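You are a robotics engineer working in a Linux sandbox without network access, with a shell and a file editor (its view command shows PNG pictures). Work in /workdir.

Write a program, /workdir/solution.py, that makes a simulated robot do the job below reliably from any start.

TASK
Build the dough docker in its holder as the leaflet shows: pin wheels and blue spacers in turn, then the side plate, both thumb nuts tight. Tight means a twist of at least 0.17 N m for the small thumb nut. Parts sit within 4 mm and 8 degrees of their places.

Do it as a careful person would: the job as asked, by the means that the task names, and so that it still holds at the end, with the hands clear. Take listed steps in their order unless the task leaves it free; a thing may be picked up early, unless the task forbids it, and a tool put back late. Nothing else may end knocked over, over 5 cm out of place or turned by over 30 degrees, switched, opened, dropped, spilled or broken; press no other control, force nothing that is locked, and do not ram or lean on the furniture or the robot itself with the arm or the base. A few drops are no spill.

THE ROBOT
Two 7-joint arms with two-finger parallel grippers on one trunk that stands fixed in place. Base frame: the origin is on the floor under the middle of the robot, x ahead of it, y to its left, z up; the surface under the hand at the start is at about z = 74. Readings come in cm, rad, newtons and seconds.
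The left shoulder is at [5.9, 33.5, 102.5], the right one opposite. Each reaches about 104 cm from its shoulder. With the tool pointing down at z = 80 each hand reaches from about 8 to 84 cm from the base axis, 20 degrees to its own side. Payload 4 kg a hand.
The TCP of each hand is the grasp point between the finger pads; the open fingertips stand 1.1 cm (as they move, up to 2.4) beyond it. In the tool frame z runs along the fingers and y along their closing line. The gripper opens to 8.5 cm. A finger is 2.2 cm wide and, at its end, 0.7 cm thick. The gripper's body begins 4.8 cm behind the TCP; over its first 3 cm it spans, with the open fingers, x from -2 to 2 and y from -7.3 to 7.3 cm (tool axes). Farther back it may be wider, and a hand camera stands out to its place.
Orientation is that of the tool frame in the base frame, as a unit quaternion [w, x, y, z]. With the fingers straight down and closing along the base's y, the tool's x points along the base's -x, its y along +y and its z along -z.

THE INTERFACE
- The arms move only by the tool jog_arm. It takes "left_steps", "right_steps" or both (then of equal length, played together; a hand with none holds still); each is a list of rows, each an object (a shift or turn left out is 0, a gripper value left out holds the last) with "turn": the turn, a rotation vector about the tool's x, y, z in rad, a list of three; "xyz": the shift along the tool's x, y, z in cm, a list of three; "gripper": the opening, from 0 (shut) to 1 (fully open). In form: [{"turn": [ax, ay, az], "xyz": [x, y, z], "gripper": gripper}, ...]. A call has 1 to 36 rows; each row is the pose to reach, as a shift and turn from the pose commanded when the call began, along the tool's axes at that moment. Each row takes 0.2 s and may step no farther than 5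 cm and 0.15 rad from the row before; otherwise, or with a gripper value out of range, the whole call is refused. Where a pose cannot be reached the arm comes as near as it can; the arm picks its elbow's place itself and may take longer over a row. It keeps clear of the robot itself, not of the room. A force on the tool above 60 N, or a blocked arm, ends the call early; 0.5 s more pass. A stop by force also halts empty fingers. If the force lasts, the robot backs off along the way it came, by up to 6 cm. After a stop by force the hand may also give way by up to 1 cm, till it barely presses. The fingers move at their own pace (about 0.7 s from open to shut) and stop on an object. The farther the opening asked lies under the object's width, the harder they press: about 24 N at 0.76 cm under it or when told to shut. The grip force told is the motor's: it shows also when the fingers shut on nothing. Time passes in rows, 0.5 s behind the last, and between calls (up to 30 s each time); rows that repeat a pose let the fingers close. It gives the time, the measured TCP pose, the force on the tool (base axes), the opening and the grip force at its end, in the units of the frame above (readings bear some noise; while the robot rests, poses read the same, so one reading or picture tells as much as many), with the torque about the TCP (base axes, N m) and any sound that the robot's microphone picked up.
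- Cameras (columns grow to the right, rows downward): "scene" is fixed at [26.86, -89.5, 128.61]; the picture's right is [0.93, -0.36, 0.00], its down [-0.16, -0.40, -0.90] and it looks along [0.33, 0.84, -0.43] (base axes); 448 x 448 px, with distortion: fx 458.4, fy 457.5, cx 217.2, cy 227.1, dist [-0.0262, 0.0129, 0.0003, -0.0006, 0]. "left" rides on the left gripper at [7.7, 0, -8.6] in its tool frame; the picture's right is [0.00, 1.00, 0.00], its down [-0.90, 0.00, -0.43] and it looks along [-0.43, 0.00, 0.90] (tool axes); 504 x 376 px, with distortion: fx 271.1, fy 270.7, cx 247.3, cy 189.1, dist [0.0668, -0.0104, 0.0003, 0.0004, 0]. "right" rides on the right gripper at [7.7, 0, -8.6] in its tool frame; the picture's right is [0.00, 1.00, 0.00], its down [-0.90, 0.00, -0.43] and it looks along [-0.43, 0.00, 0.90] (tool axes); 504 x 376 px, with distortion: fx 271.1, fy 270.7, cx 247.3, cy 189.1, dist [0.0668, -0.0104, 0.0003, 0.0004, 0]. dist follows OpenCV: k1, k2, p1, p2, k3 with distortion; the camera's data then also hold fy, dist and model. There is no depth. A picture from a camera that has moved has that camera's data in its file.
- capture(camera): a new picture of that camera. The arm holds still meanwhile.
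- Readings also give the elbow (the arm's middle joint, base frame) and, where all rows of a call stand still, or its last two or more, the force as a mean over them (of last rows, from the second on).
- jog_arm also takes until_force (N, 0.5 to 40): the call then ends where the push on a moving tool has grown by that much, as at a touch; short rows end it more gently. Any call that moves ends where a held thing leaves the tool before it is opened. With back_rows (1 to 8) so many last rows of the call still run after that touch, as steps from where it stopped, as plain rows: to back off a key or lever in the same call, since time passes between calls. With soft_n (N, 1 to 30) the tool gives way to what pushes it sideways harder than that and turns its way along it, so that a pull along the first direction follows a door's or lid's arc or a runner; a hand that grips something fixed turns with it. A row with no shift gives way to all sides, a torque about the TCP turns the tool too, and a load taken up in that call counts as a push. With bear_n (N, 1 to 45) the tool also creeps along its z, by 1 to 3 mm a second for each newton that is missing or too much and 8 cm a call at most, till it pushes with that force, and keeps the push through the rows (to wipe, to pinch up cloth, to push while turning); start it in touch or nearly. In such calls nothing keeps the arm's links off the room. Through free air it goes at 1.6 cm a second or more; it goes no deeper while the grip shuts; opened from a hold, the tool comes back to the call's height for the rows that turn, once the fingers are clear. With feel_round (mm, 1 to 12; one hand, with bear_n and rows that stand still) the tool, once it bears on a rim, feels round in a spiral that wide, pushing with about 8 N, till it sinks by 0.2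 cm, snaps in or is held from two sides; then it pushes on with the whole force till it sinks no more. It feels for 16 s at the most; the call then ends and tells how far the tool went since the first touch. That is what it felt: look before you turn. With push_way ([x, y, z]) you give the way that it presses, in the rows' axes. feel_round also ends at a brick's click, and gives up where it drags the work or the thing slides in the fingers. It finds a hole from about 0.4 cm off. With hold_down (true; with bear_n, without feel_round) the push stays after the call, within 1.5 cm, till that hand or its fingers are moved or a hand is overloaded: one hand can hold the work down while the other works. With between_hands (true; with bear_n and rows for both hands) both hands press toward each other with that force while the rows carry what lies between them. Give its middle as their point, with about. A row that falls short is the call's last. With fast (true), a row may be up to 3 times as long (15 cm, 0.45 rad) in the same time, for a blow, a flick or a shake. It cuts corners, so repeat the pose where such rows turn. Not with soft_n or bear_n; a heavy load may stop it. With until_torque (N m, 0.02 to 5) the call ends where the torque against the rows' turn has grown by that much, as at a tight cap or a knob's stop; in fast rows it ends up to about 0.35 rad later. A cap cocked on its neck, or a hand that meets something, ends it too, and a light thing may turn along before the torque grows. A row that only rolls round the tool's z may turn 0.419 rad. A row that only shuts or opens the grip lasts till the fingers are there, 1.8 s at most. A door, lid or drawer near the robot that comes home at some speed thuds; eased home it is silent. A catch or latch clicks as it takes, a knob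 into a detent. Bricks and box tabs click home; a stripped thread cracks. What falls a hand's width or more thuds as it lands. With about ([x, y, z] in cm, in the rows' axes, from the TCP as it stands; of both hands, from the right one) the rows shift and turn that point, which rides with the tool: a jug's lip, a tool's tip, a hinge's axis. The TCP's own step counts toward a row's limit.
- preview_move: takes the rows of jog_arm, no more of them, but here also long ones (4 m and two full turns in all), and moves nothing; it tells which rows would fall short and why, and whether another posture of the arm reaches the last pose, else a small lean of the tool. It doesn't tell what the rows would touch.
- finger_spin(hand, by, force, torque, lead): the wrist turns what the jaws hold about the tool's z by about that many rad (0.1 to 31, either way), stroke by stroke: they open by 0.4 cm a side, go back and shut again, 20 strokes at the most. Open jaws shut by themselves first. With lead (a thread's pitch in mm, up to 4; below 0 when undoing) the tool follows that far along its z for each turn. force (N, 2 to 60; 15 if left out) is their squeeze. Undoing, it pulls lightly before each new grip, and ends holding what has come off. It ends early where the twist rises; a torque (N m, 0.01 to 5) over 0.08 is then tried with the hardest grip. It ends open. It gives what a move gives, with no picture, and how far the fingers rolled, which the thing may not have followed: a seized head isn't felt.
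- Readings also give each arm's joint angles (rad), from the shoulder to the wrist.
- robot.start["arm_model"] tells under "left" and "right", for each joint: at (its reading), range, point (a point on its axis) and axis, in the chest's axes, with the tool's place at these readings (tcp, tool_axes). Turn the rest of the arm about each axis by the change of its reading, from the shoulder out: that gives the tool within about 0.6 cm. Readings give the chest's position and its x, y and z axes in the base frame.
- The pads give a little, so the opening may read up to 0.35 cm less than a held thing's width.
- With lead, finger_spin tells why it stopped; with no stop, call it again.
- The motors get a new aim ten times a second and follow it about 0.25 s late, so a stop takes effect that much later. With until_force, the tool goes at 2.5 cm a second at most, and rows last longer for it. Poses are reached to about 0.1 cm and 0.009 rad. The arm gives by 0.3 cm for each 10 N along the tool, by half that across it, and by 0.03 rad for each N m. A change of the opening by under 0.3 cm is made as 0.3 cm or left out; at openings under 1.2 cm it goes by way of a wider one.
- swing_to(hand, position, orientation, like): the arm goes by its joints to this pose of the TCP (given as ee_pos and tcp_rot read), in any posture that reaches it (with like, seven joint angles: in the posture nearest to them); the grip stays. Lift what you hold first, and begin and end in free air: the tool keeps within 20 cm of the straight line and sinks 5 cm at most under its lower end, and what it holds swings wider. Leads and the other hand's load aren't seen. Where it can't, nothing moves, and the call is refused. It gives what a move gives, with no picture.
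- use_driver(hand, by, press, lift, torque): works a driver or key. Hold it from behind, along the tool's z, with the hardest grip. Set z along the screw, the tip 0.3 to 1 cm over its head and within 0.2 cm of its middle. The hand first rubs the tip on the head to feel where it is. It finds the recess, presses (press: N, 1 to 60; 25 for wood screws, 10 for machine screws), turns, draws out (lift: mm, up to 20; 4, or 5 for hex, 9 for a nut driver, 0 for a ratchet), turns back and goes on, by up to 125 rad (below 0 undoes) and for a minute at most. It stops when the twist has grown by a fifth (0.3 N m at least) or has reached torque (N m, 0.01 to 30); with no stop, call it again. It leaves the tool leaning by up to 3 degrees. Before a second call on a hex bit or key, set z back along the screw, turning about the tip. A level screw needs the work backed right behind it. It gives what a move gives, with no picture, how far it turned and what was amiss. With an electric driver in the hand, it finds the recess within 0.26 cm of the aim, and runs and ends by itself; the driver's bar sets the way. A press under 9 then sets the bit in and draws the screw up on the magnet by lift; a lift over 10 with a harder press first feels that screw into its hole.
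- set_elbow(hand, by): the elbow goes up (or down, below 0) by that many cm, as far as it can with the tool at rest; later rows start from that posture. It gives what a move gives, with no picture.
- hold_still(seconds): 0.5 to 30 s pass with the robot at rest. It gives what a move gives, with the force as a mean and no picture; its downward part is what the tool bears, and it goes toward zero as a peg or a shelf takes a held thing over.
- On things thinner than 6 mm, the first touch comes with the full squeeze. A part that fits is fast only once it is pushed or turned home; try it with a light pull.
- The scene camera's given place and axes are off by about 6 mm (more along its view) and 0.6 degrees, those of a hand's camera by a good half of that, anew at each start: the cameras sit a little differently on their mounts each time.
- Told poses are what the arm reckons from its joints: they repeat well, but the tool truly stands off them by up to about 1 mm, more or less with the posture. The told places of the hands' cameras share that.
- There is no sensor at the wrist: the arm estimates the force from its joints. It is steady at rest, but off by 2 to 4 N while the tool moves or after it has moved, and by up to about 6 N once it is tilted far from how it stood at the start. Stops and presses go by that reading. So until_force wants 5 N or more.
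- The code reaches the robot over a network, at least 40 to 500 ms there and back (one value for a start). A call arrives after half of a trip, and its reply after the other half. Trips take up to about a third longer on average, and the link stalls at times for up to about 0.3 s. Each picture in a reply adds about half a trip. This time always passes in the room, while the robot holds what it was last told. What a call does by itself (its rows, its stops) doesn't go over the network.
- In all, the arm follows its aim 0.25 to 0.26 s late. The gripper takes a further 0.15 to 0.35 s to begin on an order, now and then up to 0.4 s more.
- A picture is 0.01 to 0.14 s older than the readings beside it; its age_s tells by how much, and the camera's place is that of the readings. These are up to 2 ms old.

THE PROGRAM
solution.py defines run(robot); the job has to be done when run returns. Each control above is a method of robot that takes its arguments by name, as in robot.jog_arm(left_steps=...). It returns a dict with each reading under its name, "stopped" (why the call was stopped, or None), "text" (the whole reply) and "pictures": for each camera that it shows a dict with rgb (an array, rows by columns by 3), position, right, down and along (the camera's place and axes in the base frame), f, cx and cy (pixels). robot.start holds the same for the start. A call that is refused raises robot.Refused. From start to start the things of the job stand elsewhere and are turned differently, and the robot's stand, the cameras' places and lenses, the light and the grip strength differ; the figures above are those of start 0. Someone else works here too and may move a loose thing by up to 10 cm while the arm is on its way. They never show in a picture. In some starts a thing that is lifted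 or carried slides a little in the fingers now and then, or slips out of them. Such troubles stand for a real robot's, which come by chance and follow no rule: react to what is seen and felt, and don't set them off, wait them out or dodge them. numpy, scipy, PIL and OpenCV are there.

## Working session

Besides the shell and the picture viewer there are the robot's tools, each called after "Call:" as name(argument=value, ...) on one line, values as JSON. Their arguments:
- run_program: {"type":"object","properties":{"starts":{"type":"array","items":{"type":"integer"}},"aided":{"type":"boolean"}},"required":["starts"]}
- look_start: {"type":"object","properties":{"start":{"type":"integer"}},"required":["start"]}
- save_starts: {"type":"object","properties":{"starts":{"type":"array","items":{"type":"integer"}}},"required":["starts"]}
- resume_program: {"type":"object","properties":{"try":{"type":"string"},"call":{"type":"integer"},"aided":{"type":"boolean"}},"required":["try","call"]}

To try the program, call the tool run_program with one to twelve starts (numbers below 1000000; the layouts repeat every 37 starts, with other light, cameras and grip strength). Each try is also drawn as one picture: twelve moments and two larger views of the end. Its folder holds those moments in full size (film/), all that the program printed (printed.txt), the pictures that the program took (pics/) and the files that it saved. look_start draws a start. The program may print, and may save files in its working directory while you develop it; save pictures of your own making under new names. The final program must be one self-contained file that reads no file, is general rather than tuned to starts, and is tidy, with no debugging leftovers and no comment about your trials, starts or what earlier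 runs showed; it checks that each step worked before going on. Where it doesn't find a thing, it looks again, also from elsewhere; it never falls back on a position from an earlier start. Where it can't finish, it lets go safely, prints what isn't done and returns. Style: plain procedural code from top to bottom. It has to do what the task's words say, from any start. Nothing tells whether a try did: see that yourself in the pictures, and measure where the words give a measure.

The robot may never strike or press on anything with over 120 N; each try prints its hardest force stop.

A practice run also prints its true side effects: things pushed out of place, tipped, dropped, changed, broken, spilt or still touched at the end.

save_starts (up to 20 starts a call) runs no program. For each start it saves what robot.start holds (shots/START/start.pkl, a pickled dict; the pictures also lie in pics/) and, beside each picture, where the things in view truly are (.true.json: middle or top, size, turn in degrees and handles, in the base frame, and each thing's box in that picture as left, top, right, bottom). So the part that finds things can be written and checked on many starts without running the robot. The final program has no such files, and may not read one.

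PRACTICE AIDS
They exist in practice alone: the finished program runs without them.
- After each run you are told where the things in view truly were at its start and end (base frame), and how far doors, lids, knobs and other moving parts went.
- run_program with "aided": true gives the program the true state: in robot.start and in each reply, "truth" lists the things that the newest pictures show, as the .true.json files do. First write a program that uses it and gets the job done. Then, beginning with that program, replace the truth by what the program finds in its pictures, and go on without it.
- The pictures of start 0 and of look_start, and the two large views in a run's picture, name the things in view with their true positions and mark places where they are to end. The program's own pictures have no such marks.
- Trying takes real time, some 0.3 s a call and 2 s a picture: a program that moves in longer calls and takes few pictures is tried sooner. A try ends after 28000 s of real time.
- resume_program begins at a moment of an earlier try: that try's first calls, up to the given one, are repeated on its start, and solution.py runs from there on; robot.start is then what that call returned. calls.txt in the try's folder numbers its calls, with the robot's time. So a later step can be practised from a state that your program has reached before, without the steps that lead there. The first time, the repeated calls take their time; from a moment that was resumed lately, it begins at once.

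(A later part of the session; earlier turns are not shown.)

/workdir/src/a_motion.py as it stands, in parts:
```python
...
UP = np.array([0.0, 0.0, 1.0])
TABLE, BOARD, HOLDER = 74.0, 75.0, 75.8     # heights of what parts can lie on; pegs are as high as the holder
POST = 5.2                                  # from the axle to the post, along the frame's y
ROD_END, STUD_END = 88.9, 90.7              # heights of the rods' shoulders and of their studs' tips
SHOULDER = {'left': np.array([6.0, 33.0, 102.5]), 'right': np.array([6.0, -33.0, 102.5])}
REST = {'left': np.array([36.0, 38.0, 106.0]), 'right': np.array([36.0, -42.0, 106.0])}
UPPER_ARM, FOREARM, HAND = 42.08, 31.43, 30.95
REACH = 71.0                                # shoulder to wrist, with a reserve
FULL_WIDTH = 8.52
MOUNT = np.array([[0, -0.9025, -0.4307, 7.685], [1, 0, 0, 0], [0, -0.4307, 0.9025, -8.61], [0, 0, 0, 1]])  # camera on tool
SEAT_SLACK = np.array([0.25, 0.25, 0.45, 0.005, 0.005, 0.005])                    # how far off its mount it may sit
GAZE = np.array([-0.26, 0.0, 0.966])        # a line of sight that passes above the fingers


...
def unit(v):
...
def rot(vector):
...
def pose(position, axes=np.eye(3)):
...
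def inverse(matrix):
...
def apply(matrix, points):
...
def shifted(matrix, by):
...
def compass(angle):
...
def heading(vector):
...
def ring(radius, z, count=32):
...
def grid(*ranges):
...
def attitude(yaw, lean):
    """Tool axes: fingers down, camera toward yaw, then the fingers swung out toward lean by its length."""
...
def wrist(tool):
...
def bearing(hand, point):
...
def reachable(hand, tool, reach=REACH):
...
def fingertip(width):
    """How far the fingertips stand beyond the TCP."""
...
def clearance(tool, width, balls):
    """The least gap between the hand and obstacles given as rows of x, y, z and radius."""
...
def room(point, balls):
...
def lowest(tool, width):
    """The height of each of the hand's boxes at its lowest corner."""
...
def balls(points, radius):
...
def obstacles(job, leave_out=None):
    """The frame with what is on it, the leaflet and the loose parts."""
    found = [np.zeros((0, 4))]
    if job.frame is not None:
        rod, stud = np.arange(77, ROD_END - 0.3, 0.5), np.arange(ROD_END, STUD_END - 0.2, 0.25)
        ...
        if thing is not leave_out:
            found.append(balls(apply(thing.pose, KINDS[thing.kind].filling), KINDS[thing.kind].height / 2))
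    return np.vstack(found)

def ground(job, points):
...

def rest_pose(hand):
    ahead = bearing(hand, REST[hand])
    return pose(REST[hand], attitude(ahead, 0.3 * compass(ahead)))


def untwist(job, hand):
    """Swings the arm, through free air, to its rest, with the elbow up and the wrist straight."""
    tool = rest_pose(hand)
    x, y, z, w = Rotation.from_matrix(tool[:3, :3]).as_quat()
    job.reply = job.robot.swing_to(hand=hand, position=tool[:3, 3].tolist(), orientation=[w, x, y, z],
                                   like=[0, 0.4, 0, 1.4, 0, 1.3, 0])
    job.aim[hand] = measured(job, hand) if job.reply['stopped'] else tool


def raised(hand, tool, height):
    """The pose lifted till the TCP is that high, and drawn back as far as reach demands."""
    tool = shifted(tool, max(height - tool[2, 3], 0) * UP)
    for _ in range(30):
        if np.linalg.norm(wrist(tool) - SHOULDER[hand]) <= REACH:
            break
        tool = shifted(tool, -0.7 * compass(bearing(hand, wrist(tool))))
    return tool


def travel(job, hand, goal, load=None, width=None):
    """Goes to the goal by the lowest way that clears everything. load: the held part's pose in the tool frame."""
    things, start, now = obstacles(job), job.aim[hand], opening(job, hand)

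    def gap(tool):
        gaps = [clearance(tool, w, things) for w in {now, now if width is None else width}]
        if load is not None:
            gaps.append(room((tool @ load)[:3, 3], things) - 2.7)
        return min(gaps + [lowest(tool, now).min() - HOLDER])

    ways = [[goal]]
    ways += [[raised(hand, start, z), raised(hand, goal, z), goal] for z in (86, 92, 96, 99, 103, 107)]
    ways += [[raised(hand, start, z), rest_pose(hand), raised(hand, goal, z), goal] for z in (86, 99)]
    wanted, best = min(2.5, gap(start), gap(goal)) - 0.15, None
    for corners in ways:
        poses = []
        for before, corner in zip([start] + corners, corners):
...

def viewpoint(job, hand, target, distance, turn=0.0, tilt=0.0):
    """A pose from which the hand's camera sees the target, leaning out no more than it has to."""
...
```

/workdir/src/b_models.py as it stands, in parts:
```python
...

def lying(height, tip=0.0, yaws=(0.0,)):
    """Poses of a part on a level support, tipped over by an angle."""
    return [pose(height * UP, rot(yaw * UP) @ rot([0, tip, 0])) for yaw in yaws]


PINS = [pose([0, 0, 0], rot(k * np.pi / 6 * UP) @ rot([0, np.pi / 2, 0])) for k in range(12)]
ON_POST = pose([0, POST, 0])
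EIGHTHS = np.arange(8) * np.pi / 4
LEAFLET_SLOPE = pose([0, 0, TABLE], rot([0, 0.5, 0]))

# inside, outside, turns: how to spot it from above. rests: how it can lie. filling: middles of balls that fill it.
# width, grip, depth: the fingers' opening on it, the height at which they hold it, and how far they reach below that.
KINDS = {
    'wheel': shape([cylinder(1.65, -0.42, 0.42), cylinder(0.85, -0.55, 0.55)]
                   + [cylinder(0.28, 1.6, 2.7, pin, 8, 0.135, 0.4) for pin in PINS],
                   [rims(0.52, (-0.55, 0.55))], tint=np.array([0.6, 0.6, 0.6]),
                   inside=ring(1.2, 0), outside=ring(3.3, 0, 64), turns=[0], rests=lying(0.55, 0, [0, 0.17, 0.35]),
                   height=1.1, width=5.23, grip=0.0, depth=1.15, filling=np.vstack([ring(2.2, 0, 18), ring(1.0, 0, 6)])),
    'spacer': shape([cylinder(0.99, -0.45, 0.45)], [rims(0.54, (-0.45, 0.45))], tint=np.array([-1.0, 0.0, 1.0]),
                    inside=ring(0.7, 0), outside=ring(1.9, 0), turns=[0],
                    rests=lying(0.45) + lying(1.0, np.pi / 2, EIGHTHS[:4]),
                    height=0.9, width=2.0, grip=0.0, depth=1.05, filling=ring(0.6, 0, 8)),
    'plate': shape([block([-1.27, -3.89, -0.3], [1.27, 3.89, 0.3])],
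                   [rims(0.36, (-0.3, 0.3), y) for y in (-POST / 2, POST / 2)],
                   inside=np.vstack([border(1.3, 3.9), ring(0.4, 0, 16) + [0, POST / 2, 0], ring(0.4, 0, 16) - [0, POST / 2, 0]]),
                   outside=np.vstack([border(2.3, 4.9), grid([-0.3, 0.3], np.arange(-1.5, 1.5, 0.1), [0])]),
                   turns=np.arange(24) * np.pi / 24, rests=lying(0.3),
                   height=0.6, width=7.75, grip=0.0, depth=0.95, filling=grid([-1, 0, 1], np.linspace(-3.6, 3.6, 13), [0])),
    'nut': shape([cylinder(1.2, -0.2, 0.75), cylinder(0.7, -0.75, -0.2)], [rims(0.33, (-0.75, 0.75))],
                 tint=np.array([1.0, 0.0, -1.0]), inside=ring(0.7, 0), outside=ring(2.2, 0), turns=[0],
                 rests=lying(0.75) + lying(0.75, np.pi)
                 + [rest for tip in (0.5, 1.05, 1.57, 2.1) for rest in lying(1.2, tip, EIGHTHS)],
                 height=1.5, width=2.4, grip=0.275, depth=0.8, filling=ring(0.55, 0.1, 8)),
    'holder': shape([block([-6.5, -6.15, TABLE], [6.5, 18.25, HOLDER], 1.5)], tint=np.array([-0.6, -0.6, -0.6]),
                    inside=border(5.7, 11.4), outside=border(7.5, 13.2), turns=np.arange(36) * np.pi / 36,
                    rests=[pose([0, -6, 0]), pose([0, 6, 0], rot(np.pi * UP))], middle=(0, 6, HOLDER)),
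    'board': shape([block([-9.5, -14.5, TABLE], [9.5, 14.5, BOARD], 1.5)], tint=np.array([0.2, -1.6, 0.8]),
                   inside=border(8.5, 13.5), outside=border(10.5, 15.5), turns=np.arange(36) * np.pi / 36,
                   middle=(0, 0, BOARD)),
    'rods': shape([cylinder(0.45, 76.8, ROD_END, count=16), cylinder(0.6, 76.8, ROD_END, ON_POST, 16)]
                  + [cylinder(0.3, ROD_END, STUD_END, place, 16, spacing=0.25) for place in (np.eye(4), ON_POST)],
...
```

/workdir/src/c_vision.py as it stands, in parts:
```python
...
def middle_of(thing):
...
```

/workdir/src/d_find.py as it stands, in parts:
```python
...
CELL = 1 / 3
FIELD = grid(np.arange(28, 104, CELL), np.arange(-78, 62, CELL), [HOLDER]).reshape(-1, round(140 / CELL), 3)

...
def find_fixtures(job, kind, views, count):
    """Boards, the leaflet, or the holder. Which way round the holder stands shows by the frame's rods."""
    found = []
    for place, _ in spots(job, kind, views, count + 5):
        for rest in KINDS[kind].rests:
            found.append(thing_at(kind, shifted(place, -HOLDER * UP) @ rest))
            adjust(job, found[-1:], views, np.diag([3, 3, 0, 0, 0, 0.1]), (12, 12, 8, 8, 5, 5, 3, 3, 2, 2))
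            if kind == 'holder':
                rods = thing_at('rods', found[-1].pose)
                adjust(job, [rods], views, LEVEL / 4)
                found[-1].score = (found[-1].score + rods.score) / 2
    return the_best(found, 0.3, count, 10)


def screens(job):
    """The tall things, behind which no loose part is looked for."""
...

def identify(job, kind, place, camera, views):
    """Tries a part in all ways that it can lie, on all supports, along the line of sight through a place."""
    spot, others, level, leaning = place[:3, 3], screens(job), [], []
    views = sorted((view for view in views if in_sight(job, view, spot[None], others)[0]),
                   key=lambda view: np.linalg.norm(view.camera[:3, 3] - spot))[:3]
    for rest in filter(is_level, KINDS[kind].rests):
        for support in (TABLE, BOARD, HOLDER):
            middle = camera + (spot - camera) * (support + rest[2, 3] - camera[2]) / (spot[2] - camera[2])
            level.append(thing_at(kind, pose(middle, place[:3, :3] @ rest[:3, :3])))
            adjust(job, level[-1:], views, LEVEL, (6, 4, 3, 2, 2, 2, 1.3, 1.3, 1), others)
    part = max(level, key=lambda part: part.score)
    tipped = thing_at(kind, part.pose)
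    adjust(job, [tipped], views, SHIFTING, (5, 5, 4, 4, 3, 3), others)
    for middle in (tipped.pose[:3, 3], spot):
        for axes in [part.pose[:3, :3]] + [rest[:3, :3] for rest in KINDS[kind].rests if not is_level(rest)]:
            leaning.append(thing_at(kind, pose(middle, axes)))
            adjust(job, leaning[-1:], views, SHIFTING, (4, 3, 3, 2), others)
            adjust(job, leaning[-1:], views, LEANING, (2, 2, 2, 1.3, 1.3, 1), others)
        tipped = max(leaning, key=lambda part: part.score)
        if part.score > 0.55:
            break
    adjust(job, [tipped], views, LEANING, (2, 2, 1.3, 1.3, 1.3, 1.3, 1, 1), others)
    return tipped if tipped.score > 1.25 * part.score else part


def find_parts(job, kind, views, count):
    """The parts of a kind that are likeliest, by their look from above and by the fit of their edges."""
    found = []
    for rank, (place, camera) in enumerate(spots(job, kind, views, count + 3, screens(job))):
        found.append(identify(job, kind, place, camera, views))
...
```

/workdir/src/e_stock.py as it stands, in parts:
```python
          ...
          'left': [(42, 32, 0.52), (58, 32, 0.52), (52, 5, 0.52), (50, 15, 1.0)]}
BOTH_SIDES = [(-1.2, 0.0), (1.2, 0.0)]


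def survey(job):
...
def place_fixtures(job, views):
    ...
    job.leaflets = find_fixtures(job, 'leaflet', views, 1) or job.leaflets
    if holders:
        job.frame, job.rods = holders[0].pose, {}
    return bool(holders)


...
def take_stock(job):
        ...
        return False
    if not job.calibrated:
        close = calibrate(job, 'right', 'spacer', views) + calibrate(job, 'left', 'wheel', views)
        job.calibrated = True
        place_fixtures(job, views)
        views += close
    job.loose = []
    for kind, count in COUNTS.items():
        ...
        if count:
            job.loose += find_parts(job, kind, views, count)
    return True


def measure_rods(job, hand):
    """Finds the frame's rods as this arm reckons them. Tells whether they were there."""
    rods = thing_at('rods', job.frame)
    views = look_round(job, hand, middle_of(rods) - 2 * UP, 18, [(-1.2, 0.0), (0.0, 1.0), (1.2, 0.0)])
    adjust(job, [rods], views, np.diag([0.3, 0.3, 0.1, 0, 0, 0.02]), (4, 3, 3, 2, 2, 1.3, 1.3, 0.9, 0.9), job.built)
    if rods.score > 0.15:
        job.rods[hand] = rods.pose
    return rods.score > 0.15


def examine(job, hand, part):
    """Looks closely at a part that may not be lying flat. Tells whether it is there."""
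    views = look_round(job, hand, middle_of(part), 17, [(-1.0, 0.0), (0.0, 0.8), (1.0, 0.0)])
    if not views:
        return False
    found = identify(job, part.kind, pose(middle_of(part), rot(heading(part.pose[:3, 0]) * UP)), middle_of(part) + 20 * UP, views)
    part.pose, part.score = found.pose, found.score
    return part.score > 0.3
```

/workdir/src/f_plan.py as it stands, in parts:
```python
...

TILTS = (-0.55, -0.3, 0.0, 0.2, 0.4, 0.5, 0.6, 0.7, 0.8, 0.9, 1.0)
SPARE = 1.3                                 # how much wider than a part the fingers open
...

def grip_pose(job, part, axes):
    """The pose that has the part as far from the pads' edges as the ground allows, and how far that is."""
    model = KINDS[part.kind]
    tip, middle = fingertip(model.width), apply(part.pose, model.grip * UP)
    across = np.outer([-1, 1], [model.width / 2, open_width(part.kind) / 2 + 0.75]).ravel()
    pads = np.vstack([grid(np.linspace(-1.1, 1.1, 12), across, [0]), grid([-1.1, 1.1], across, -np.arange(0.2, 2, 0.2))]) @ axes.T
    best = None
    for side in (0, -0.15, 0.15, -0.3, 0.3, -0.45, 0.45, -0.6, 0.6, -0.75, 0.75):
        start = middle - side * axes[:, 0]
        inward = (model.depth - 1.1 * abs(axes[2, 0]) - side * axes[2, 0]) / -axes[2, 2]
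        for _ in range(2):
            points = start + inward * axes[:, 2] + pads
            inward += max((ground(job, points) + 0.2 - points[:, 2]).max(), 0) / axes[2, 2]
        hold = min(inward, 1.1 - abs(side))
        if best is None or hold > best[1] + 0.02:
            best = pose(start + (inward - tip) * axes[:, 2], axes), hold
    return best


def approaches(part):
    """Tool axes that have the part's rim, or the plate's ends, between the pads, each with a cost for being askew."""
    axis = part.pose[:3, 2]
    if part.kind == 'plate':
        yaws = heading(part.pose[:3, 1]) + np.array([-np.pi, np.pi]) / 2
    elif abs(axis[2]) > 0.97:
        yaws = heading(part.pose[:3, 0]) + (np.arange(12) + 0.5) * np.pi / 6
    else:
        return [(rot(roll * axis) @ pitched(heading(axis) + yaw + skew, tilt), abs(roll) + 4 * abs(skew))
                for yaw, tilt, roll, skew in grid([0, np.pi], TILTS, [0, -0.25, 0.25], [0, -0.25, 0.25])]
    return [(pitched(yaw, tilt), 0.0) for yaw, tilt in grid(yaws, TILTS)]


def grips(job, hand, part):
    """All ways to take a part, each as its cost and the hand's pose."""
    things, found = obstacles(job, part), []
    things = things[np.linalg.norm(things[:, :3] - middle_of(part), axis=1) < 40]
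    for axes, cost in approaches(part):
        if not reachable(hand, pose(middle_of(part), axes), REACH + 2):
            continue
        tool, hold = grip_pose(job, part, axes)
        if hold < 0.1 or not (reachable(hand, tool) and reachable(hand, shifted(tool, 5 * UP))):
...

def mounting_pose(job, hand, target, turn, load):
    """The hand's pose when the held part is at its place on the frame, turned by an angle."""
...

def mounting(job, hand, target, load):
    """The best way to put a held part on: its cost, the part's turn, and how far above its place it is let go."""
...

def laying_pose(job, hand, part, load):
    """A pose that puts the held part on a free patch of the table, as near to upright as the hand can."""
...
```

View /workdir/tmp/o.png

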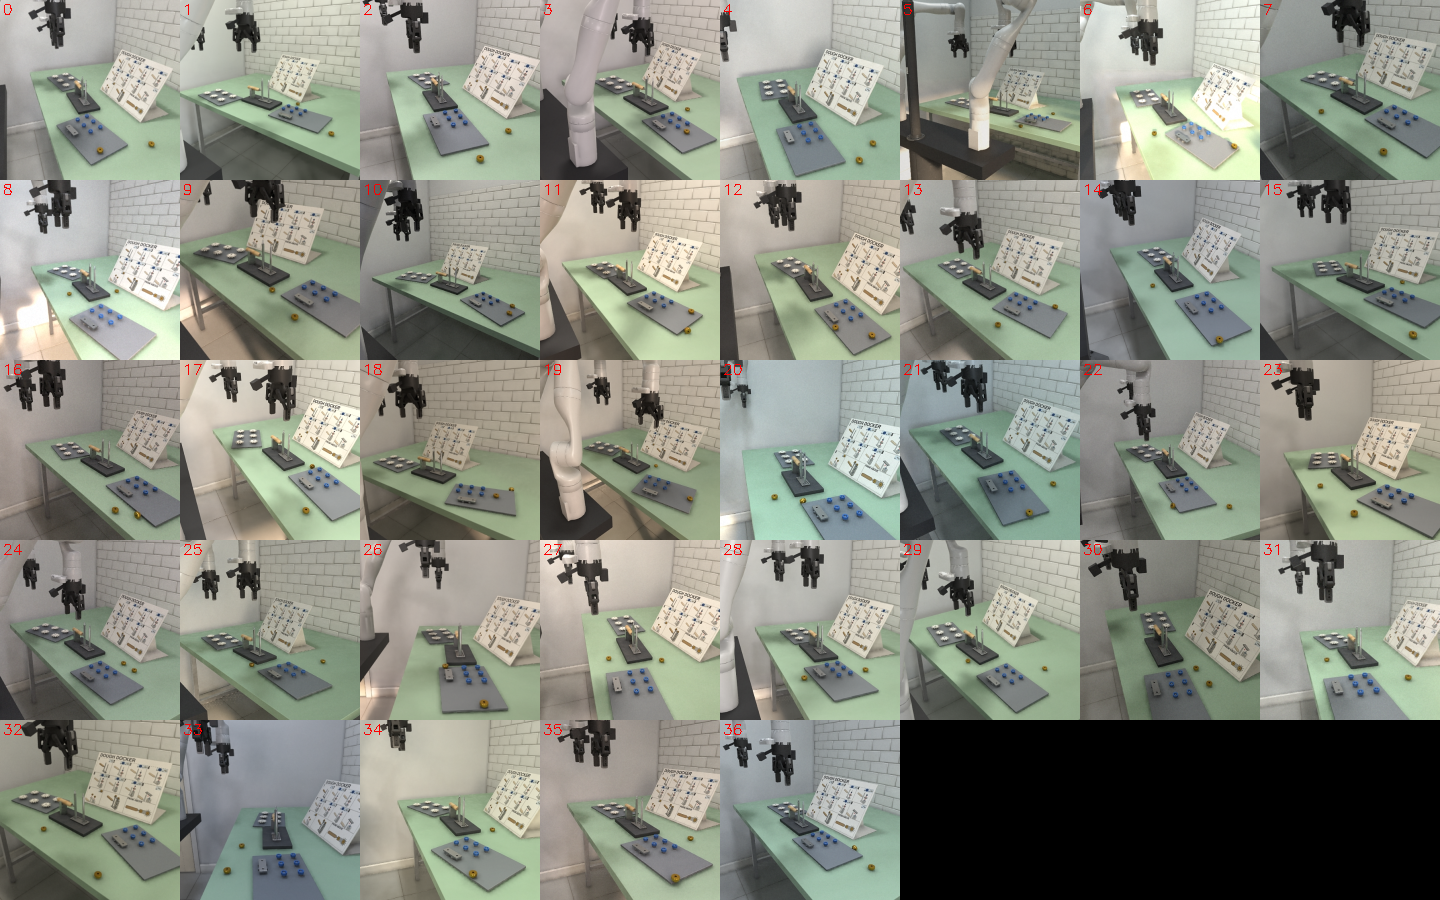

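```bash
cd /workdir; cp -r src tmp/src_012; python3 - <<'E'
import re
def sub(path, old, new, count=1):
    s=open(path).read(); assert old in s, (path, old); open(path,'w').write(s.replace(old,new,count))
A='src/a_motion.py'
sub(A,"""REST = {'left': np.array([36.0, 38.0, 106.0]), 'right': np.array([36.0, -42.0, 106.0])}
""","""REST = {'left': np.array([42.0, 43.0, 103.0]), 'right': np.array([42.0, -45.0, 103.0])}
UNWOUND = [0, 0.4, 0, 1.4, 0, 1.3, 0]       # joint angles with the elbow up and the wrist straight
""")
sub(A,"""MOUNT = np.array([[0, -0.9025, -0.4307, 7.685], [1, 0, 0, 0], [0, -0.4307, 0.9025, -8.61], [0, 0, 0, 1]])  # camera on tool
SEAT_SLACK = np.array([0.25, 0.25, 0.45, 0.005, 0.005, 0.005])                    # how far off its mount it may sit
GAZE = np.array([-0.26, 0.0, 0.966])        # a line of sight that passes above the fingers
""","""
# A hand's camera in the tool frame, how far off that mount it may sit, and a line of sight past the fingers.
MOUNT = np.array([[0, -0.9025, -0.4307, 7.685], [1, 0, 0, 0], [0, -0.4307, 0.9025, -8.61], [0, 0, 0, 1]])
SEAT_SLACK = np.array([0.25, 0.25, 0.45, 0.005, 0.005, 0.005])
GAZE = np.array([-0.26, 0.0, 0.966])
""")
sub(A,'''    """The frame with what is on it, the leaflet and the loose parts."""
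    found = [np.zeros((0, 4))]
''','''    """The frame with what is on it, the leaflet, the boards' pegs and the loose parts."""
    found = [job.pegs]
''')
sub(A,"KINDS[thing.kind].filling), KINDS[thing.kind].height / 2))","KINDS[thing.kind].filling), KINDS[thing.kind].ball))")
s=open(A).read()
i=s.index('def rest_pose'); j=s.index('def viewpoint')
s=s[:i]+'''def rest_pose(hand):
    ahead = bearing(hand, REST[hand])
    return pose(REST[hand], attitude(ahead, 0.15 * compass(ahead)))


def unwind(job, hand):
    """Swings the arm, through free air, to its rest. If there is no way, it lifts the elbow and tries again."""
    tool = rest_pose(hand)
    x, y, z, w = Rotation.from_matrix(tool[:3, :3]).as_quat()
    for _ in range(2):
        try:
            job.reply = job.robot.swing_to(hand=hand, position=tool[:3, 3].tolist(), orientation=[w, x, y, z],
                                           like=UNWOUND)
            job.aim[hand] = measured(job, hand) if job.reply['stopped'] else tool
            return
        except job.robot.Refused:
            job.reply = job.robot.set_elbow(hand=hand, by=40)


def raised(hand, tool, height):
    """The pose lifted till the TCP is that high, and drawn back as far as reach demands."""
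    tool = shifted(tool, max(height - tool[2, 3], 0) * UP)
    for _ in range(30):
        if np.linalg.norm(wrist(tool) - SHOULDER[hand]) <= REACH:
            break
        tool = shifted(tool, -0.7 * compass(bearing(hand, wrist(tool))))
    return tool


def route(job, hand, goal, load=None, width=None):
    """The lowest way to the goal that clears everything. load: the held part's pose in the tool frame."""
    things, start, now = obstacles(job), job.aim[hand], opening(job, hand)

    def gap(tool):
        gaps = [clearance(tool, w, things) for w in {now, now if width is None else width}]
        if load is not None:
            gaps.append(room((tool @ load)[:3, 3], things) - 2.7)
        return min(gaps + [lowest(tool, now).min() - HOLDER])

    ways = [[goal]]
    ways += [[raised(hand, start, z), raised(hand, goal, z), goal] for z in (86, 92, 96, 99, 103, 107)]
    ways += [[raised(hand, start, z), rest_pose(hand), raised(hand, goal, z), goal] for z in (86, 99)]
    wanted, best = min(2.5, gap(start), gap(goal)) - 0.15, None
    for corners in ways:
        poses = []
        for before, corner in zip([start] + corners, corners):
            if not np.allclose(before, corner, atol=1e-3) or corner is goal:
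                poses += line(hand, before, corner, 4.0 if load is None else 2.5) + [corner]
        between = [(a + b) / 2 for a, b in zip([start] + poses, poses)]
        margin = min(map(gap, poses + between)) - 5 * (not all(reachable(hand, p, REACH + 1.5) for p in poses))
        if best is None or margin > best[0]:
            best = margin, poses
        if margin >= wanted:
            break
    return best[1]


def park(job, hand, load=None):
    follow(job, hand, route(job, hand, rest_pose(hand), load))
    if job.reply['stopped']:
        follow(job, hand, route(job, hand, rest_pose(hand), load))
    if job.aim[hand][2, 3] > STUD_END + 8:
        unwind(job, hand)


def travel(job, hand, goal, load=None, width=None):
    """Tells whether the hand got to the goal. An arm that winds itself up on the way starts afresh from its rest."""
    if follow(job, hand, route(job, hand, goal, load, width), width):
        return True
    if job.reply['stopped']:
        return False
    park(job, hand, load)
    return follow(job, hand, route(job, hand, goal, load, width), width)


'''+s[j:]
open(A,'w').write(s)

B='src/b_models.py'
s=open(B).read()
i=s.index('def lying'); 
s=s[:i]+'''def lying(height, tip=0.0, yaws=(0.0,)):
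    """Poses of a part on a level support, right way up or overturned."""
    return [pose(height * UP, rot(yaw * UP) @ rot([0, tip, 0])) for yaw in yaws]


PINS = [pose([0, 0, 0], rot(k * np.pi / 6 * UP) @ rot([0, np.pi / 2, 0])) for k in range(12)]
ON_POST = pose([0, POST, 0])
HOLES = [np.array([0, y, 0]) for y in (-POST / 2, POST / 2)]
LEAFLET_SLOPE = pose([0, 0, TABLE], rot([0, 0.5, 0]))
PEG = np.vstack([ring(0.25, -0.9, 6), [[0, 0, -0.2]]])

# inside, outside, turns: points that lie on it and beside it as seen from above, and the turns to try them at.
# rests, tips: how it lies level, and angles by which it may be tipped over.
# filling, ball: the middles and the radius of balls that fill it. peg: the middles of balls that fill its peg.
# width, grip, depth: the fingers' opening on it, the height at which they hold it, and how far they reach below that.
# touch: where the pads meet it, across and along its axis.
KINDS = {
    'wheel': shape(
        [cylinder(1.65, -0.42, 0.42), cylinder(0.85, -0.55, 0.55)]
        + [cylinder(0.28, 1.6, 2.7, pin, 8, 0.135, 0.4) for pin in PINS], [rims(0.52, (-0.55, 0.55))],
        tint=np.array([0.6, 0.6, 0.6]), inside=ring(1.2, 0), outside=ring(3.3, 0, 64), turns=[0],
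        rests=lying(0.55, 0, [0, 0.17, 0.35]), tips=[0.35], height=1.1,
        filling=np.vstack([ring(2.25, 0, 20), ring(1.2, 0, 10)]), ball=0.45, peg=PEG,
        width=5.23, grip=0.0, depth=1.15, touch=grid([-0.7, 0.7], [0])),
    'spacer': shape(
        [cylinder(0.99, -0.45, 0.45)], [rims(0.54, (-0.45, 0.45))],
        tint=np.array([-1.0, 0.0, 1.0]), inside=ring(0.7, 0), outside=ring(1.9, 0), turns=[0],
        rests=lying(0.45), tips=[0.6, 1.57], height=0.9,
        filling=ring(0.6, 0, 8), ball=0.45, peg=PEG,
        width=2.0, grip=0.0, depth=1.05, touch=grid([0], [-0.4, 0, 0.4])),
    'plate': shape(
        [block([-1.27, -3.89, -0.3], [1.27, 3.89, 0.3])], [rims(0.36, (-0.3, 0.3), hole[1]) for hole in HOLES],
        inside=np.vstack([border(1.3, 3.9)] + [ring(0.4, 0, 16) + hole for hole in HOLES]),
        outside=np.vstack([border(2.3, 4.9), grid([-0.3, 0.3], np.arange(-1.5, 1.5, 0.1), [0])]),
        turns=np.arange(24) * np.pi / 24, rests=lying(0.3), tips=[0.3], height=0.6,
        filling=grid([-1, 0, 1], np.linspace(-3.6, 3.6, 13), [0]), ball=0.3,
        peg=grid([-1, -0.35, 0.35, 1], [-1.1, 1.1], [-0.7]),
        width=7.75, grip=0.0, depth=0.95, touch=grid([-0.6, 0, 0.6], [-0.15, 0.15])),
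    'nut': shape(
        [cylinder(1.2, -0.2, 0.75), cylinder(0.7, -0.75, -0.2)], [rims(0.33, (-0.75, 0.75))],
        tint=np.array([1.0, 0.0, -1.0]), inside=ring(0.7, 0), outside=ring(2.2, 0), turns=[0],
        rests=lying(0.75) + lying(0.75, np.pi), tips=[0.5, 1.05, 1.57, 2.1, 2.64], height=1.5,
        filling=ring(0.55, 0.1, 8), ball=0.75, peg=np.zeros((0, 3)),
        width=2.4, grip=0.275, depth=0.8, touch=grid([0], [-0.4, 0, 0.4])),
    'holder': shape(
        [block([-6.5, -6.15, TABLE], [6.5, 18.25, HOLDER], 1.5)], middle=(0, 6, HOLDER),
        tint=np.array([-0.6, -0.6, -0.6]), inside=border(5.7, 11.4), outside=border(7.5, 13.2),
        turns=np.arange(36) * np.pi / 36, rests=[pose([0, -6, 0]), pose([0, 6, 0], rot(np.pi * UP))]),
    'board': shape(
        [block([-9.5, -14.5, TABLE], [9.5, 14.5, BOARD], 1.5)], middle=(0, 0, BOARD),
        tint=np.array([0.2, -1.6, 0.8]), inside=border(8.5, 13.5), outside=border(10.5, 15.5),
        turns=np.arange(36) * np.pi / 36),
    'rods': shape(
        [cylinder(0.45, 76.8, ROD_END, count=16), cylinder(0.6, 76.8, ROD_END, ON_POST, 16)]
        + [cylinder(0.3, ROD_END, STUD_END, place, 16, spacing=0.25) for place in (np.eye(4), ON_POST)],
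        middle=(0, POST / 2, ROD_END)),
    'frame': shape([block([-1.9, 5.5, 81], [1.9, 18.6, 85]), block([-2.4, -2.4, HOLDER], [2.4, 7.2, STUD_END])]),
    'leaflet': shape(
        [block([-0.3, -21, 0], [0, 21, 30.5], 2, LEAFLET_SLOPE)], middle=(0, 0, TABLE),
        tint=np.array([1.0, -2.0, 1.0]), inside=grid([1, 2], np.arange(-20.5, 20.6, 0.25), [0]),
        outside=np.vstack([grid([-1.5, -3], np.arange(-20.5, 20.6, 0.25), [0]),
                           grid([0.5, 1], np.r_[-27:-23:0.1, 23:27:0.1], [0])]),
        turns=np.arange(-20, 21) * np.pi / 72,
        filling=apply(LEAFLET_SLOPE, grid([0], np.arange(-21, 22, 2), np.arange(0, 31, 2))), ball=1.3),
}
'''
open(B,'w').write(s)

D='src/d_find.py'
sub(D,"np.arange(28, 104, CELL)","np.arange(24, 104, CELL)")
s=open(D).read()
i=s.index('def identify'); j=s.index('def find_parts')
s=s[:i]+'''def identify(job, kind, place, camera, views):
    """Tries a part in all ways that it can lie, on all supports, along the line of sight through a place."""
    model, spot, others, level, leaning = KINDS[kind], place[:3, 3], screens(job), [], []
    views = sorted((view for view in views if in_sight(job, view, spot[None], others)[0]),
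                   key=lambda view: np.linalg.norm(view.camera[:3, 3] - spot))[:3]
    for rest in model.rests:
        for support in (TABLE, BOARD, HOLDER):
            middle = camera + (spot - camera) * (support + rest[2, 3] - camera[2]) / (spot[2] - camera[2])
            level.append(thing_at(kind, pose(middle, place[:3, :3] @ rest[:3, :3])))
            adjust(job, level[-1:], views, LEVEL, (6, 4, 3, 2, 2, 2, 1.3, 1.3, 1), others)
    part = max(level, key=lambda part: part.score)
    tipped = thing_at(kind, part.pose)
    adjust(job, [tipped], views, SHIFTING, (5, 5, 4, 4, 3, 3), others)
    tips = [np.zeros(3)]
    if kind == 'nut' or part.score < 0.5:
        tips += [tip * compass(way) for tip, way in grid(model.tips, np.arange(8) * np.pi / 4)]
    for middle in (tipped.pose[:3, 3], spot):
        for tip in tips:
            leaning.append(thing_at(kind, pose(middle, rot(tip) @ part.pose[:3, :3])))
            adjust(job, leaning[-1:], views, SHIFTING, (4, 3, 3, 2), others)
            adjust(job, leaning[-1:], views, LEANING, (2, 2, 2, 1.3, 1.3, 1), others)
        tipped = max(leaning, key=lambda part: part.score)
        if part.score > 0.55:
            break
    adjust(job, [tipped], views, LEANING, (2, 2, 1.3, 1.3, 1.3, 1.3, 1, 1), others)
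    return tipped if tipped.score > 1.25 * part.score else part


'''+s[j:]
s=s.replace('''        for rest in KINDS[kind].rests:
            found.append(thing_at(kind, shifted(place, -HOLDER * UP) @ rest))
            adjust(job, found[-1:], views, np.diag([3, 3, 0, 0, 0, 0.1]), (12, 12, 8, 8, 5, 5, 3, 3, 2, 2))
            if kind == 'holder':
                rods = thing_at('rods', found[-1].pose)
                adjust(job, [rods], views, LEVEL / 4)
                found[-1].score = (found[-1].score + rods.score) / 2
''','''        for rest in KINDS[kind].rests:
            thing = thing_at(kind, shifted(place, -HOLDER * UP) @ rest)
            adjust(job, [thing], views, np.diag([3, 3, 0, 0, 0, 0.1]), (12, 12, 8, 8, 5, 5, 3, 3, 2, 2))
            if kind == 'holder' and job.built:
                thing.score *= thing.pose[:3, 0] @ job.frame[:3, 0] > 0
            elif kind == 'holder':
                rods = thing_at('rods', thing.pose)
                adjust(job, [rods], views, LEVEL / 4)
                thing.score = (thing.score + rods.score) / 2
            found.append(thing)
''').replace('''Which way round the holder stands shows by the frame's rods."""''','''Which way round the holder stands shows by the frame's bare rods."""''')
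open(D,'w').write(s)

E='src/e_stock.py'
sub(E,'''    if holders:
        job.frame, job.rods = holders[0].pose, {}
    return bool(holders)
''','''    if holders and not job.built:
        job.frame, job.rods = holders[0].pose, {}
    elif holders and np.abs(holders[0].pose - job.frame).max() > 1.5:
        for part in job.built:
            part.pose = holders[0].pose @ inverse(job.frame) @ part.pose
        job.frame, job.rods = holders[0].pose, {}
    return bool(holders)
''')
sub(E,'''    if not job.calibrated:
        close = calibrate(job, 'right', 'spacer', views) + calibrate(job, 'left', 'wheel', views)
        job.calibrated = True
        place_fixtures(job, views)
        views += close
''','''    first = not job.calibrated
    if first:
        close = calibrate(job, 'right', 'spacer', views) + calibrate(job, 'left', 'wheel', views)
        job.calibrated = True
        place_fixtures(job, views)
        views += close
''')
sub(E,'''            job.loose += find_parts(job, kind, views, count)
    return True
''','''            job.loose += find_parts(job, kind, views, count)
    if first:
        job.pegs = np.vstack([job.pegs] + [balls(apply(part.pose, KINDS[part.kind].peg), 0.45)
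                                           for part in job.loose if at_peg_height(part)])
    return True


def at_peg_height(part):
    return is_level(part.pose) and abs(part.pose[2, 3] - KINDS[part.kind].height / 2 - HOLDER) < 0.3


def on_its_peg(job, part):
    return part.kind != 'nut' and at_peg_height(part) and room(middle_of(part), job.pegs) < 1.2
''')
sub(E,'''    """Looks closely at a part that may not be lying flat. Tells whether it is there."""
    views = look_round(job, hand, middle_of(part), 17, [(-1.0, 0.0), (0.0, 0.8), (1.0, 0.0)])
    if not views:
        return False
    found = identify(job, part.kind, pose(middle_of(part), rot(heading(part.pose[:3, 0]) * UP)), middle_of(part) + 20 * UP, views)
''','''    """Looks closely at a part that may not be lying flat. Tells whether it is there."""
    middle = middle_of(part)
    views = look_round(job, hand, middle, 17, THREE_SIDES)
    if not views:
        return False
    found = identify(job, part.kind, pose(middle, rot(heading(part.pose[:3, 0]) * UP)), middle + 20 * UP, views)
''')
sub(E,"BOTH_SIDES = [(-1.2, 0.0), (1.2, 0.0)]\n","BOTH_SIDES = [(-1.2, 0.0), (1.2, 0.0)]\nTHREE_SIDES = [(-1.1, 0.0), (0.0, 0.9), (1.1, 0.0)]\n")
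sub(E,"18, [(-1.2, 0.0), (0.0, 1.0), (1.2, 0.0)])","18, THREE_SIDES)")

F='src/f_plan.py'
sub(F,"TILTS = (-0.55, -0.3,","TILTS = (-0.7, -0.55, -0.3,")
s=open(F).read()
i=s.index('def grip_pose'); j=s.index('def mounting_pose')
s=s[:i]+'''def grip_pose(job, part, axes):
    """The pose that has the part as well between the pads as the ground allows, and how well that is (0 to 1)."""
    model, axis = KINDS[part.kind], part.pose[:3, 2]
    middle = apply(part.pose, model.grip * UP)
    touch = model.touch @ np.array([unit(np.cross(axis, axes[:, 1])), axis]) @ axes
    across = np.outer([-1, 1], [model.width / 2, open_width(part.kind) / 2 + 0.75]).ravel()
    pads = np.vstack([grid(np.linspace(-1.1, 1.1, 12), across, [0]), grid([-1.1, 1.1], across, np.arange(-1.8, 0, 0.2))])
    best = None
    for side in (0, -0.15, 0.15, -0.3, 0.3, -0.45, 0.45, -0.6, 0.6, -0.75, 0.75):
        start = middle - side * axes[:, 0]
        inward = (model.depth - 1.1 * abs(axes[2, 0]) - side * axes[2, 0]) / -axes[2, 2]
        for _ in range(2):
            points = start + inward * axes[:, 2] + pads @ axes.T
            inward += max((ground(job, points) + 0.12 - points[:, 2]).max(), 0) / axes[2, 2]
        margins = np.minimum(inward - touch[:, 2], 1.1 - np.abs(side + touch[:, 0]))
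        hold = np.sqrt(np.clip(margins / 0.6, 0, 1)).mean()
        if best is None or hold > best[1] + 0.01:
            best = pose(start + (inward - fingertip(model.width)) * axes[:, 2], axes), hold
    return best


def approaches(part):
    """Tool axes that close on the plate's ends, on the wheel's pins by pairs, or across a rim, about level."""
    axis, zero = part.pose[:3, 2], part.pose[:3, 0]
    if part.kind == 'plate':
        turns = np.array([-0.5, 0.5]) * np.pi
    elif part.kind == 'wheel' or abs(axis[2]) > 0.97:
        turns = (np.arange(12) + 0.5) * np.pi / 6
    else:
        zero, turns = unit(np.cross(axis, UP)), np.arange(24) * np.pi / 12
    found = []
    for closing in (rot(turn * axis) @ zero for turn in turns):
        down = unit(closing[2] * closing - UP)
        if abs(closing[2]) < 0.45:
            found += [rot(tilt * closing) @ np.c_[np.cross(closing, down), closing, down] for tilt in TILTS]
    return found


def grips(job, hand, part):
    """All ways to take a part, each as its cost and the hand's pose. Ways like those that have failed cost more."""
    things, middle, found = obstacles(job, part), middle_of(part), []
    things = things[np.linalg.norm(things[:, :3] - middle, axis=1) < 40]
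    failed = [tool[:3, 1] for tool in job.failed if np.linalg.norm(tool[:3, 3] - middle) < 4]
    for axes in approaches(part):
        if not reachable(hand, pose(middle, axes), REACH + 2):
            continue
        tool, hold = grip_pose(job, part, axes)
        if hold < 0.3 or not (reachable(hand, tool) and reachable(hand, shifted(tool, 5 * UP))):
            continue
        gap = min(hand_gap(shifted(tool, up * UP), part.kind, things) for up in (0, 2, 5))
        low = lowest(tool, open_width(part.kind))[2:].min() - ground(job, middle + ring(9, 0)).max()
        if gap > 0.15 and low > 0.5:
            cost = 10 * max(0.8 - hold, 0) ** 2 + max(1 - gap, 0) + max(1.5 - low, 0) + 2 * abs(axes[2, 1])
            cost += 3 * sum(abs(closing @ axes[:, 1]) > 0.8 for closing in failed)
            found.append((cost + strain(hand, tool), tool))
    return sorted(found, key=lambda grip: grip[0])


def load_of(part, tool):
    """The part's pose in the tool frame once it is midway between the pads. Only a nut has a wrong way up."""
    load = inverse(tool) @ part.pose
    load[1, 3] = 0.0
    return load @ OVERTURN if part.kind != 'nut' and load[2, 2] > 0 else load


'''+s[j:]
i=s.index('def mounting('); j=s.index('def laying_pose')
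s=s[:i]+'''def mounting(job, hand, target, load, least_gap):
    """The best way to put a held part on: its cost, the part's turn, and how far above its place it is let go."""
    things, best = obstacles(job), None
    things = things[things[:, 2] > target.place[2] - 4]
    things = things[np.linalg.norm(things[:, :2] - job.frame[:2, 3], axis=1) < 30]
    heights = np.r_[np.arange(target.clear + 1, target.entered + 0.1, -0.5), np.arange(target.entered, -0.01, -0.5)]
    for turn in (0, np.pi) if target.kind == 'plate' else np.arange(24) * np.pi / 12:
        tool = mounting_pose(job, hand, target, turn, load)
        if tool[2, 2] > -0.3 or not reachable(hand, shifted(tool, heights[0] * UP), REACH + 0.3 - 2 * least_gap):
            continue
        release, tight = None, 0.0
        for up in heights:
            gap = hand_gap(shifted(tool, up * UP), target.kind, things)
            if gap < (least_gap if up >= target.entered else 0.4) or not reachable(hand, shifted(tool, up * UP), REACH + 0.6):
                break
            release, tight = up, max(tight, 0.4 - gap)
        if release is not None and release <= target.entered:
            sight = unit(apply(tool @ MOUNT, [0, 0, 0]) - apply(tool @ load, [0, 0, 0]))
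            cost = strain(hand, tool) + np.arccos(sight[2]) + 3 * tight + 0.04 * release + 0.3 * max(release - 7, 0)
            if best is None or cost < best[0]:
                best = cost, turn, release
    return best


def regrip_cost(angle):
    """The cost of laying a part down to take it anew, by the angle between its top and the way back along the fingers."""
    left_over = abs(angle - np.clip(angle, TILTS[0], TILTS[-1]))
    return 4 + 1.5 * left_over + 6 * (left_over > 1.75)


def choose(job, target, part):
    """The cost, the hand and the grip that serve best for a part, or None."""
    options = []
    for hand in SHOULDER:
        seen = set()
        for cost, tool in grips(job, hand, part):
            load = load_of(part, tool)
            angle = round(np.arctan2(load[0, 2], -load[2, 2]), 1)
            if angle not in seen:
                seen.add(angle)
                way = mounting(job, hand, target, load, 0.1)
                cost += way[0] if way else regrip_cost(angle)
                options.append((cost + 0.5 * (hand != target.hand), hand, tool))
    return min(options, key=lambda option: option[0], default=None)


'''+s[j:]
open(F,'w').write(s)
E
cat tmp/t17.py tmp/t18.py tmp/t16.py
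```

```text
from lib import *
np.set_printoptions(precision=2,suppress=True,linewidth=220)
for s in [int(a) for a in sys.argv[1:]]:
    job=pickle.load(open(f'job{s}.pkl','rb')); t0=time.time(); out=[]
    print('==',s,'axle',job.frame[:2,3])
    for kind,y,z in ORDER:
        tg=target_of(kind,y,z)
        part=sorted((p for p in job.loose if p.kind==kind),key=lambda p:np.linalg.norm(middle_of(p)-SHOULDER[tg.hand]))[0]
        c=choose(job,tg,part)
        if c is None: out.append(kind+' NONE'); job.loose=[o for o in job.loose if o is not part]; continue
        cost,hand,tool=c; load=load_of(part,tool); job.loose=[o for o in job.loose if o is not part]
        w=mounting(job,hand,tg,load)
        def d(t): 
            yaw,lean=yaw_and_lean(hand,t); return 't%.1f/%.1f'%(np.arcsin(t[2,0]),yaw-bearing(hand,wrist(t)))
        if w is None: out.append(f'{kind[0]}{hand[0]} {d(tool)} NOWAY')
        else: out.append(f'{kind[0]}{hand[0]} c{cost:.1f} {d(tool)}>{d(mounting_pose(job,hand,tg,w[1],load))} r{w[2]:.1f}')
        part.pose=job.frame@pose(tg.place); job.built.append(part)
        if kind=='nut':
            part.pose[2,3]=NUT_SEAT; r=stroke_range(job,part); out.append('stroke '+(str(r) if r is None else f'{r[0]} {r[1]} {r[2]-r[3]:.1f}'))
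    print(' | '.join(out[k] for k in (0,1,2,4,10,11))); print('   ',' | '.join(out[12:]),round(time.time()-t0))
from lib import *
np.set_printoptions(precision=2,suppress=True,linewidth=220)
for s in (11,16,17,18,20,22,36):
    job=pickle.load(open(f'job{s}.pkl','rb')); job.tried=[]; t0=time.time()
    part=[p for p in job.loose if p.kind=='nut' and not is_level(p.pose)][0]
    job.loose=[part]
    job.built=[thing_at(k,job.frame@pose([0,y,z])) for k,y,z in ORDER[:13]]; tg=target_of('nut',0,90.8)
    for k in range(3):
        axis=part.pose[:3,2]
        print('==',s,part.pose[:3,3],'head toward',np.degrees(heading(axis)).round(),'tilt',np.degrees(np.arccos(axis[2])).round())
        c=choose(job,tg,part)
        if c is None: print('NONE'); break
        cost,hand,tool=c; ld=load_of(part,tool); w=mounting(job,hand,tg,ld)
        print('    ',hand,'cost %.1f'%cost,'yaw',np.degrees(heading(tool[:3,0])).round(),'x,y up',tool[2,:2],'hold %.2f'%grip_pose(job,part,tool[:3,:3])[1],'rel',np.degrees(np.arctan2(ld[0,2],-ld[2,2])).round(),w,round(time.time()-t0))
        if w: break
        job.loose=[]; t=laying_pose(job,hand,part,ld); job.loose=[part]
        part.pose=t@ld
from lib import *
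np.set_printoptions(precision=2,suppress=True,linewidth=220)
import os
for s in [int(a) for a in sys.argv[1:]]:
    job,V,T=load(s); P=truth_parts(T); F=truth_frame(T); t0=time.time()
    job.seat=pickle.load(open(f'seat{s}.pkl','rb'))
    W=[V[i] for i in (0,1,2,3,4,6,15,16,17,18,20)]
    place_fixtures(job,W+[V[13],V[22]])
    out=[]
    for kind in COUNTS:
        fs=find_parts(job,kind,W,COUNTS[kind]); job.loose+=fs
        tp=[p for p in P if p.kind==kind]
        for f in fs:
            d=[np.linalg.norm(p.pose[:3,3]-f.pose[:3,3]) for p in tp]; j=int(np.argmin(d))
            if kind in('nut','plate') or d[j]>.2 or not is_level(f.pose): out.append(kind+' %.2f(e%.2f t%d/%d)'%(f.score,d[j],np.degrees(np.arccos(np.clip(f.pose[2,2],-1,1))),tp[j].tilt))
            if kind=='nut':
                g=identify(job,'nut',pose(middle_of(f)),middle_of(f)+20*UP,[V[8+2*j],V[9+2*j]]); f.pose=g.pose
                out.append('->%.2f(e%.2f t%d)'%(g.score,np.linalg.norm(tp[j].pose[:3,3]-g.pose[:3,3]),np.degrees(np.arccos(np.clip(g.pose[2,2],-1,1)))))
    print(s,len(job.loose),' '.join(out),round(time.time()-t0))
    pickle.dump(job,open(f'job{s}.pkl','wb'))
```

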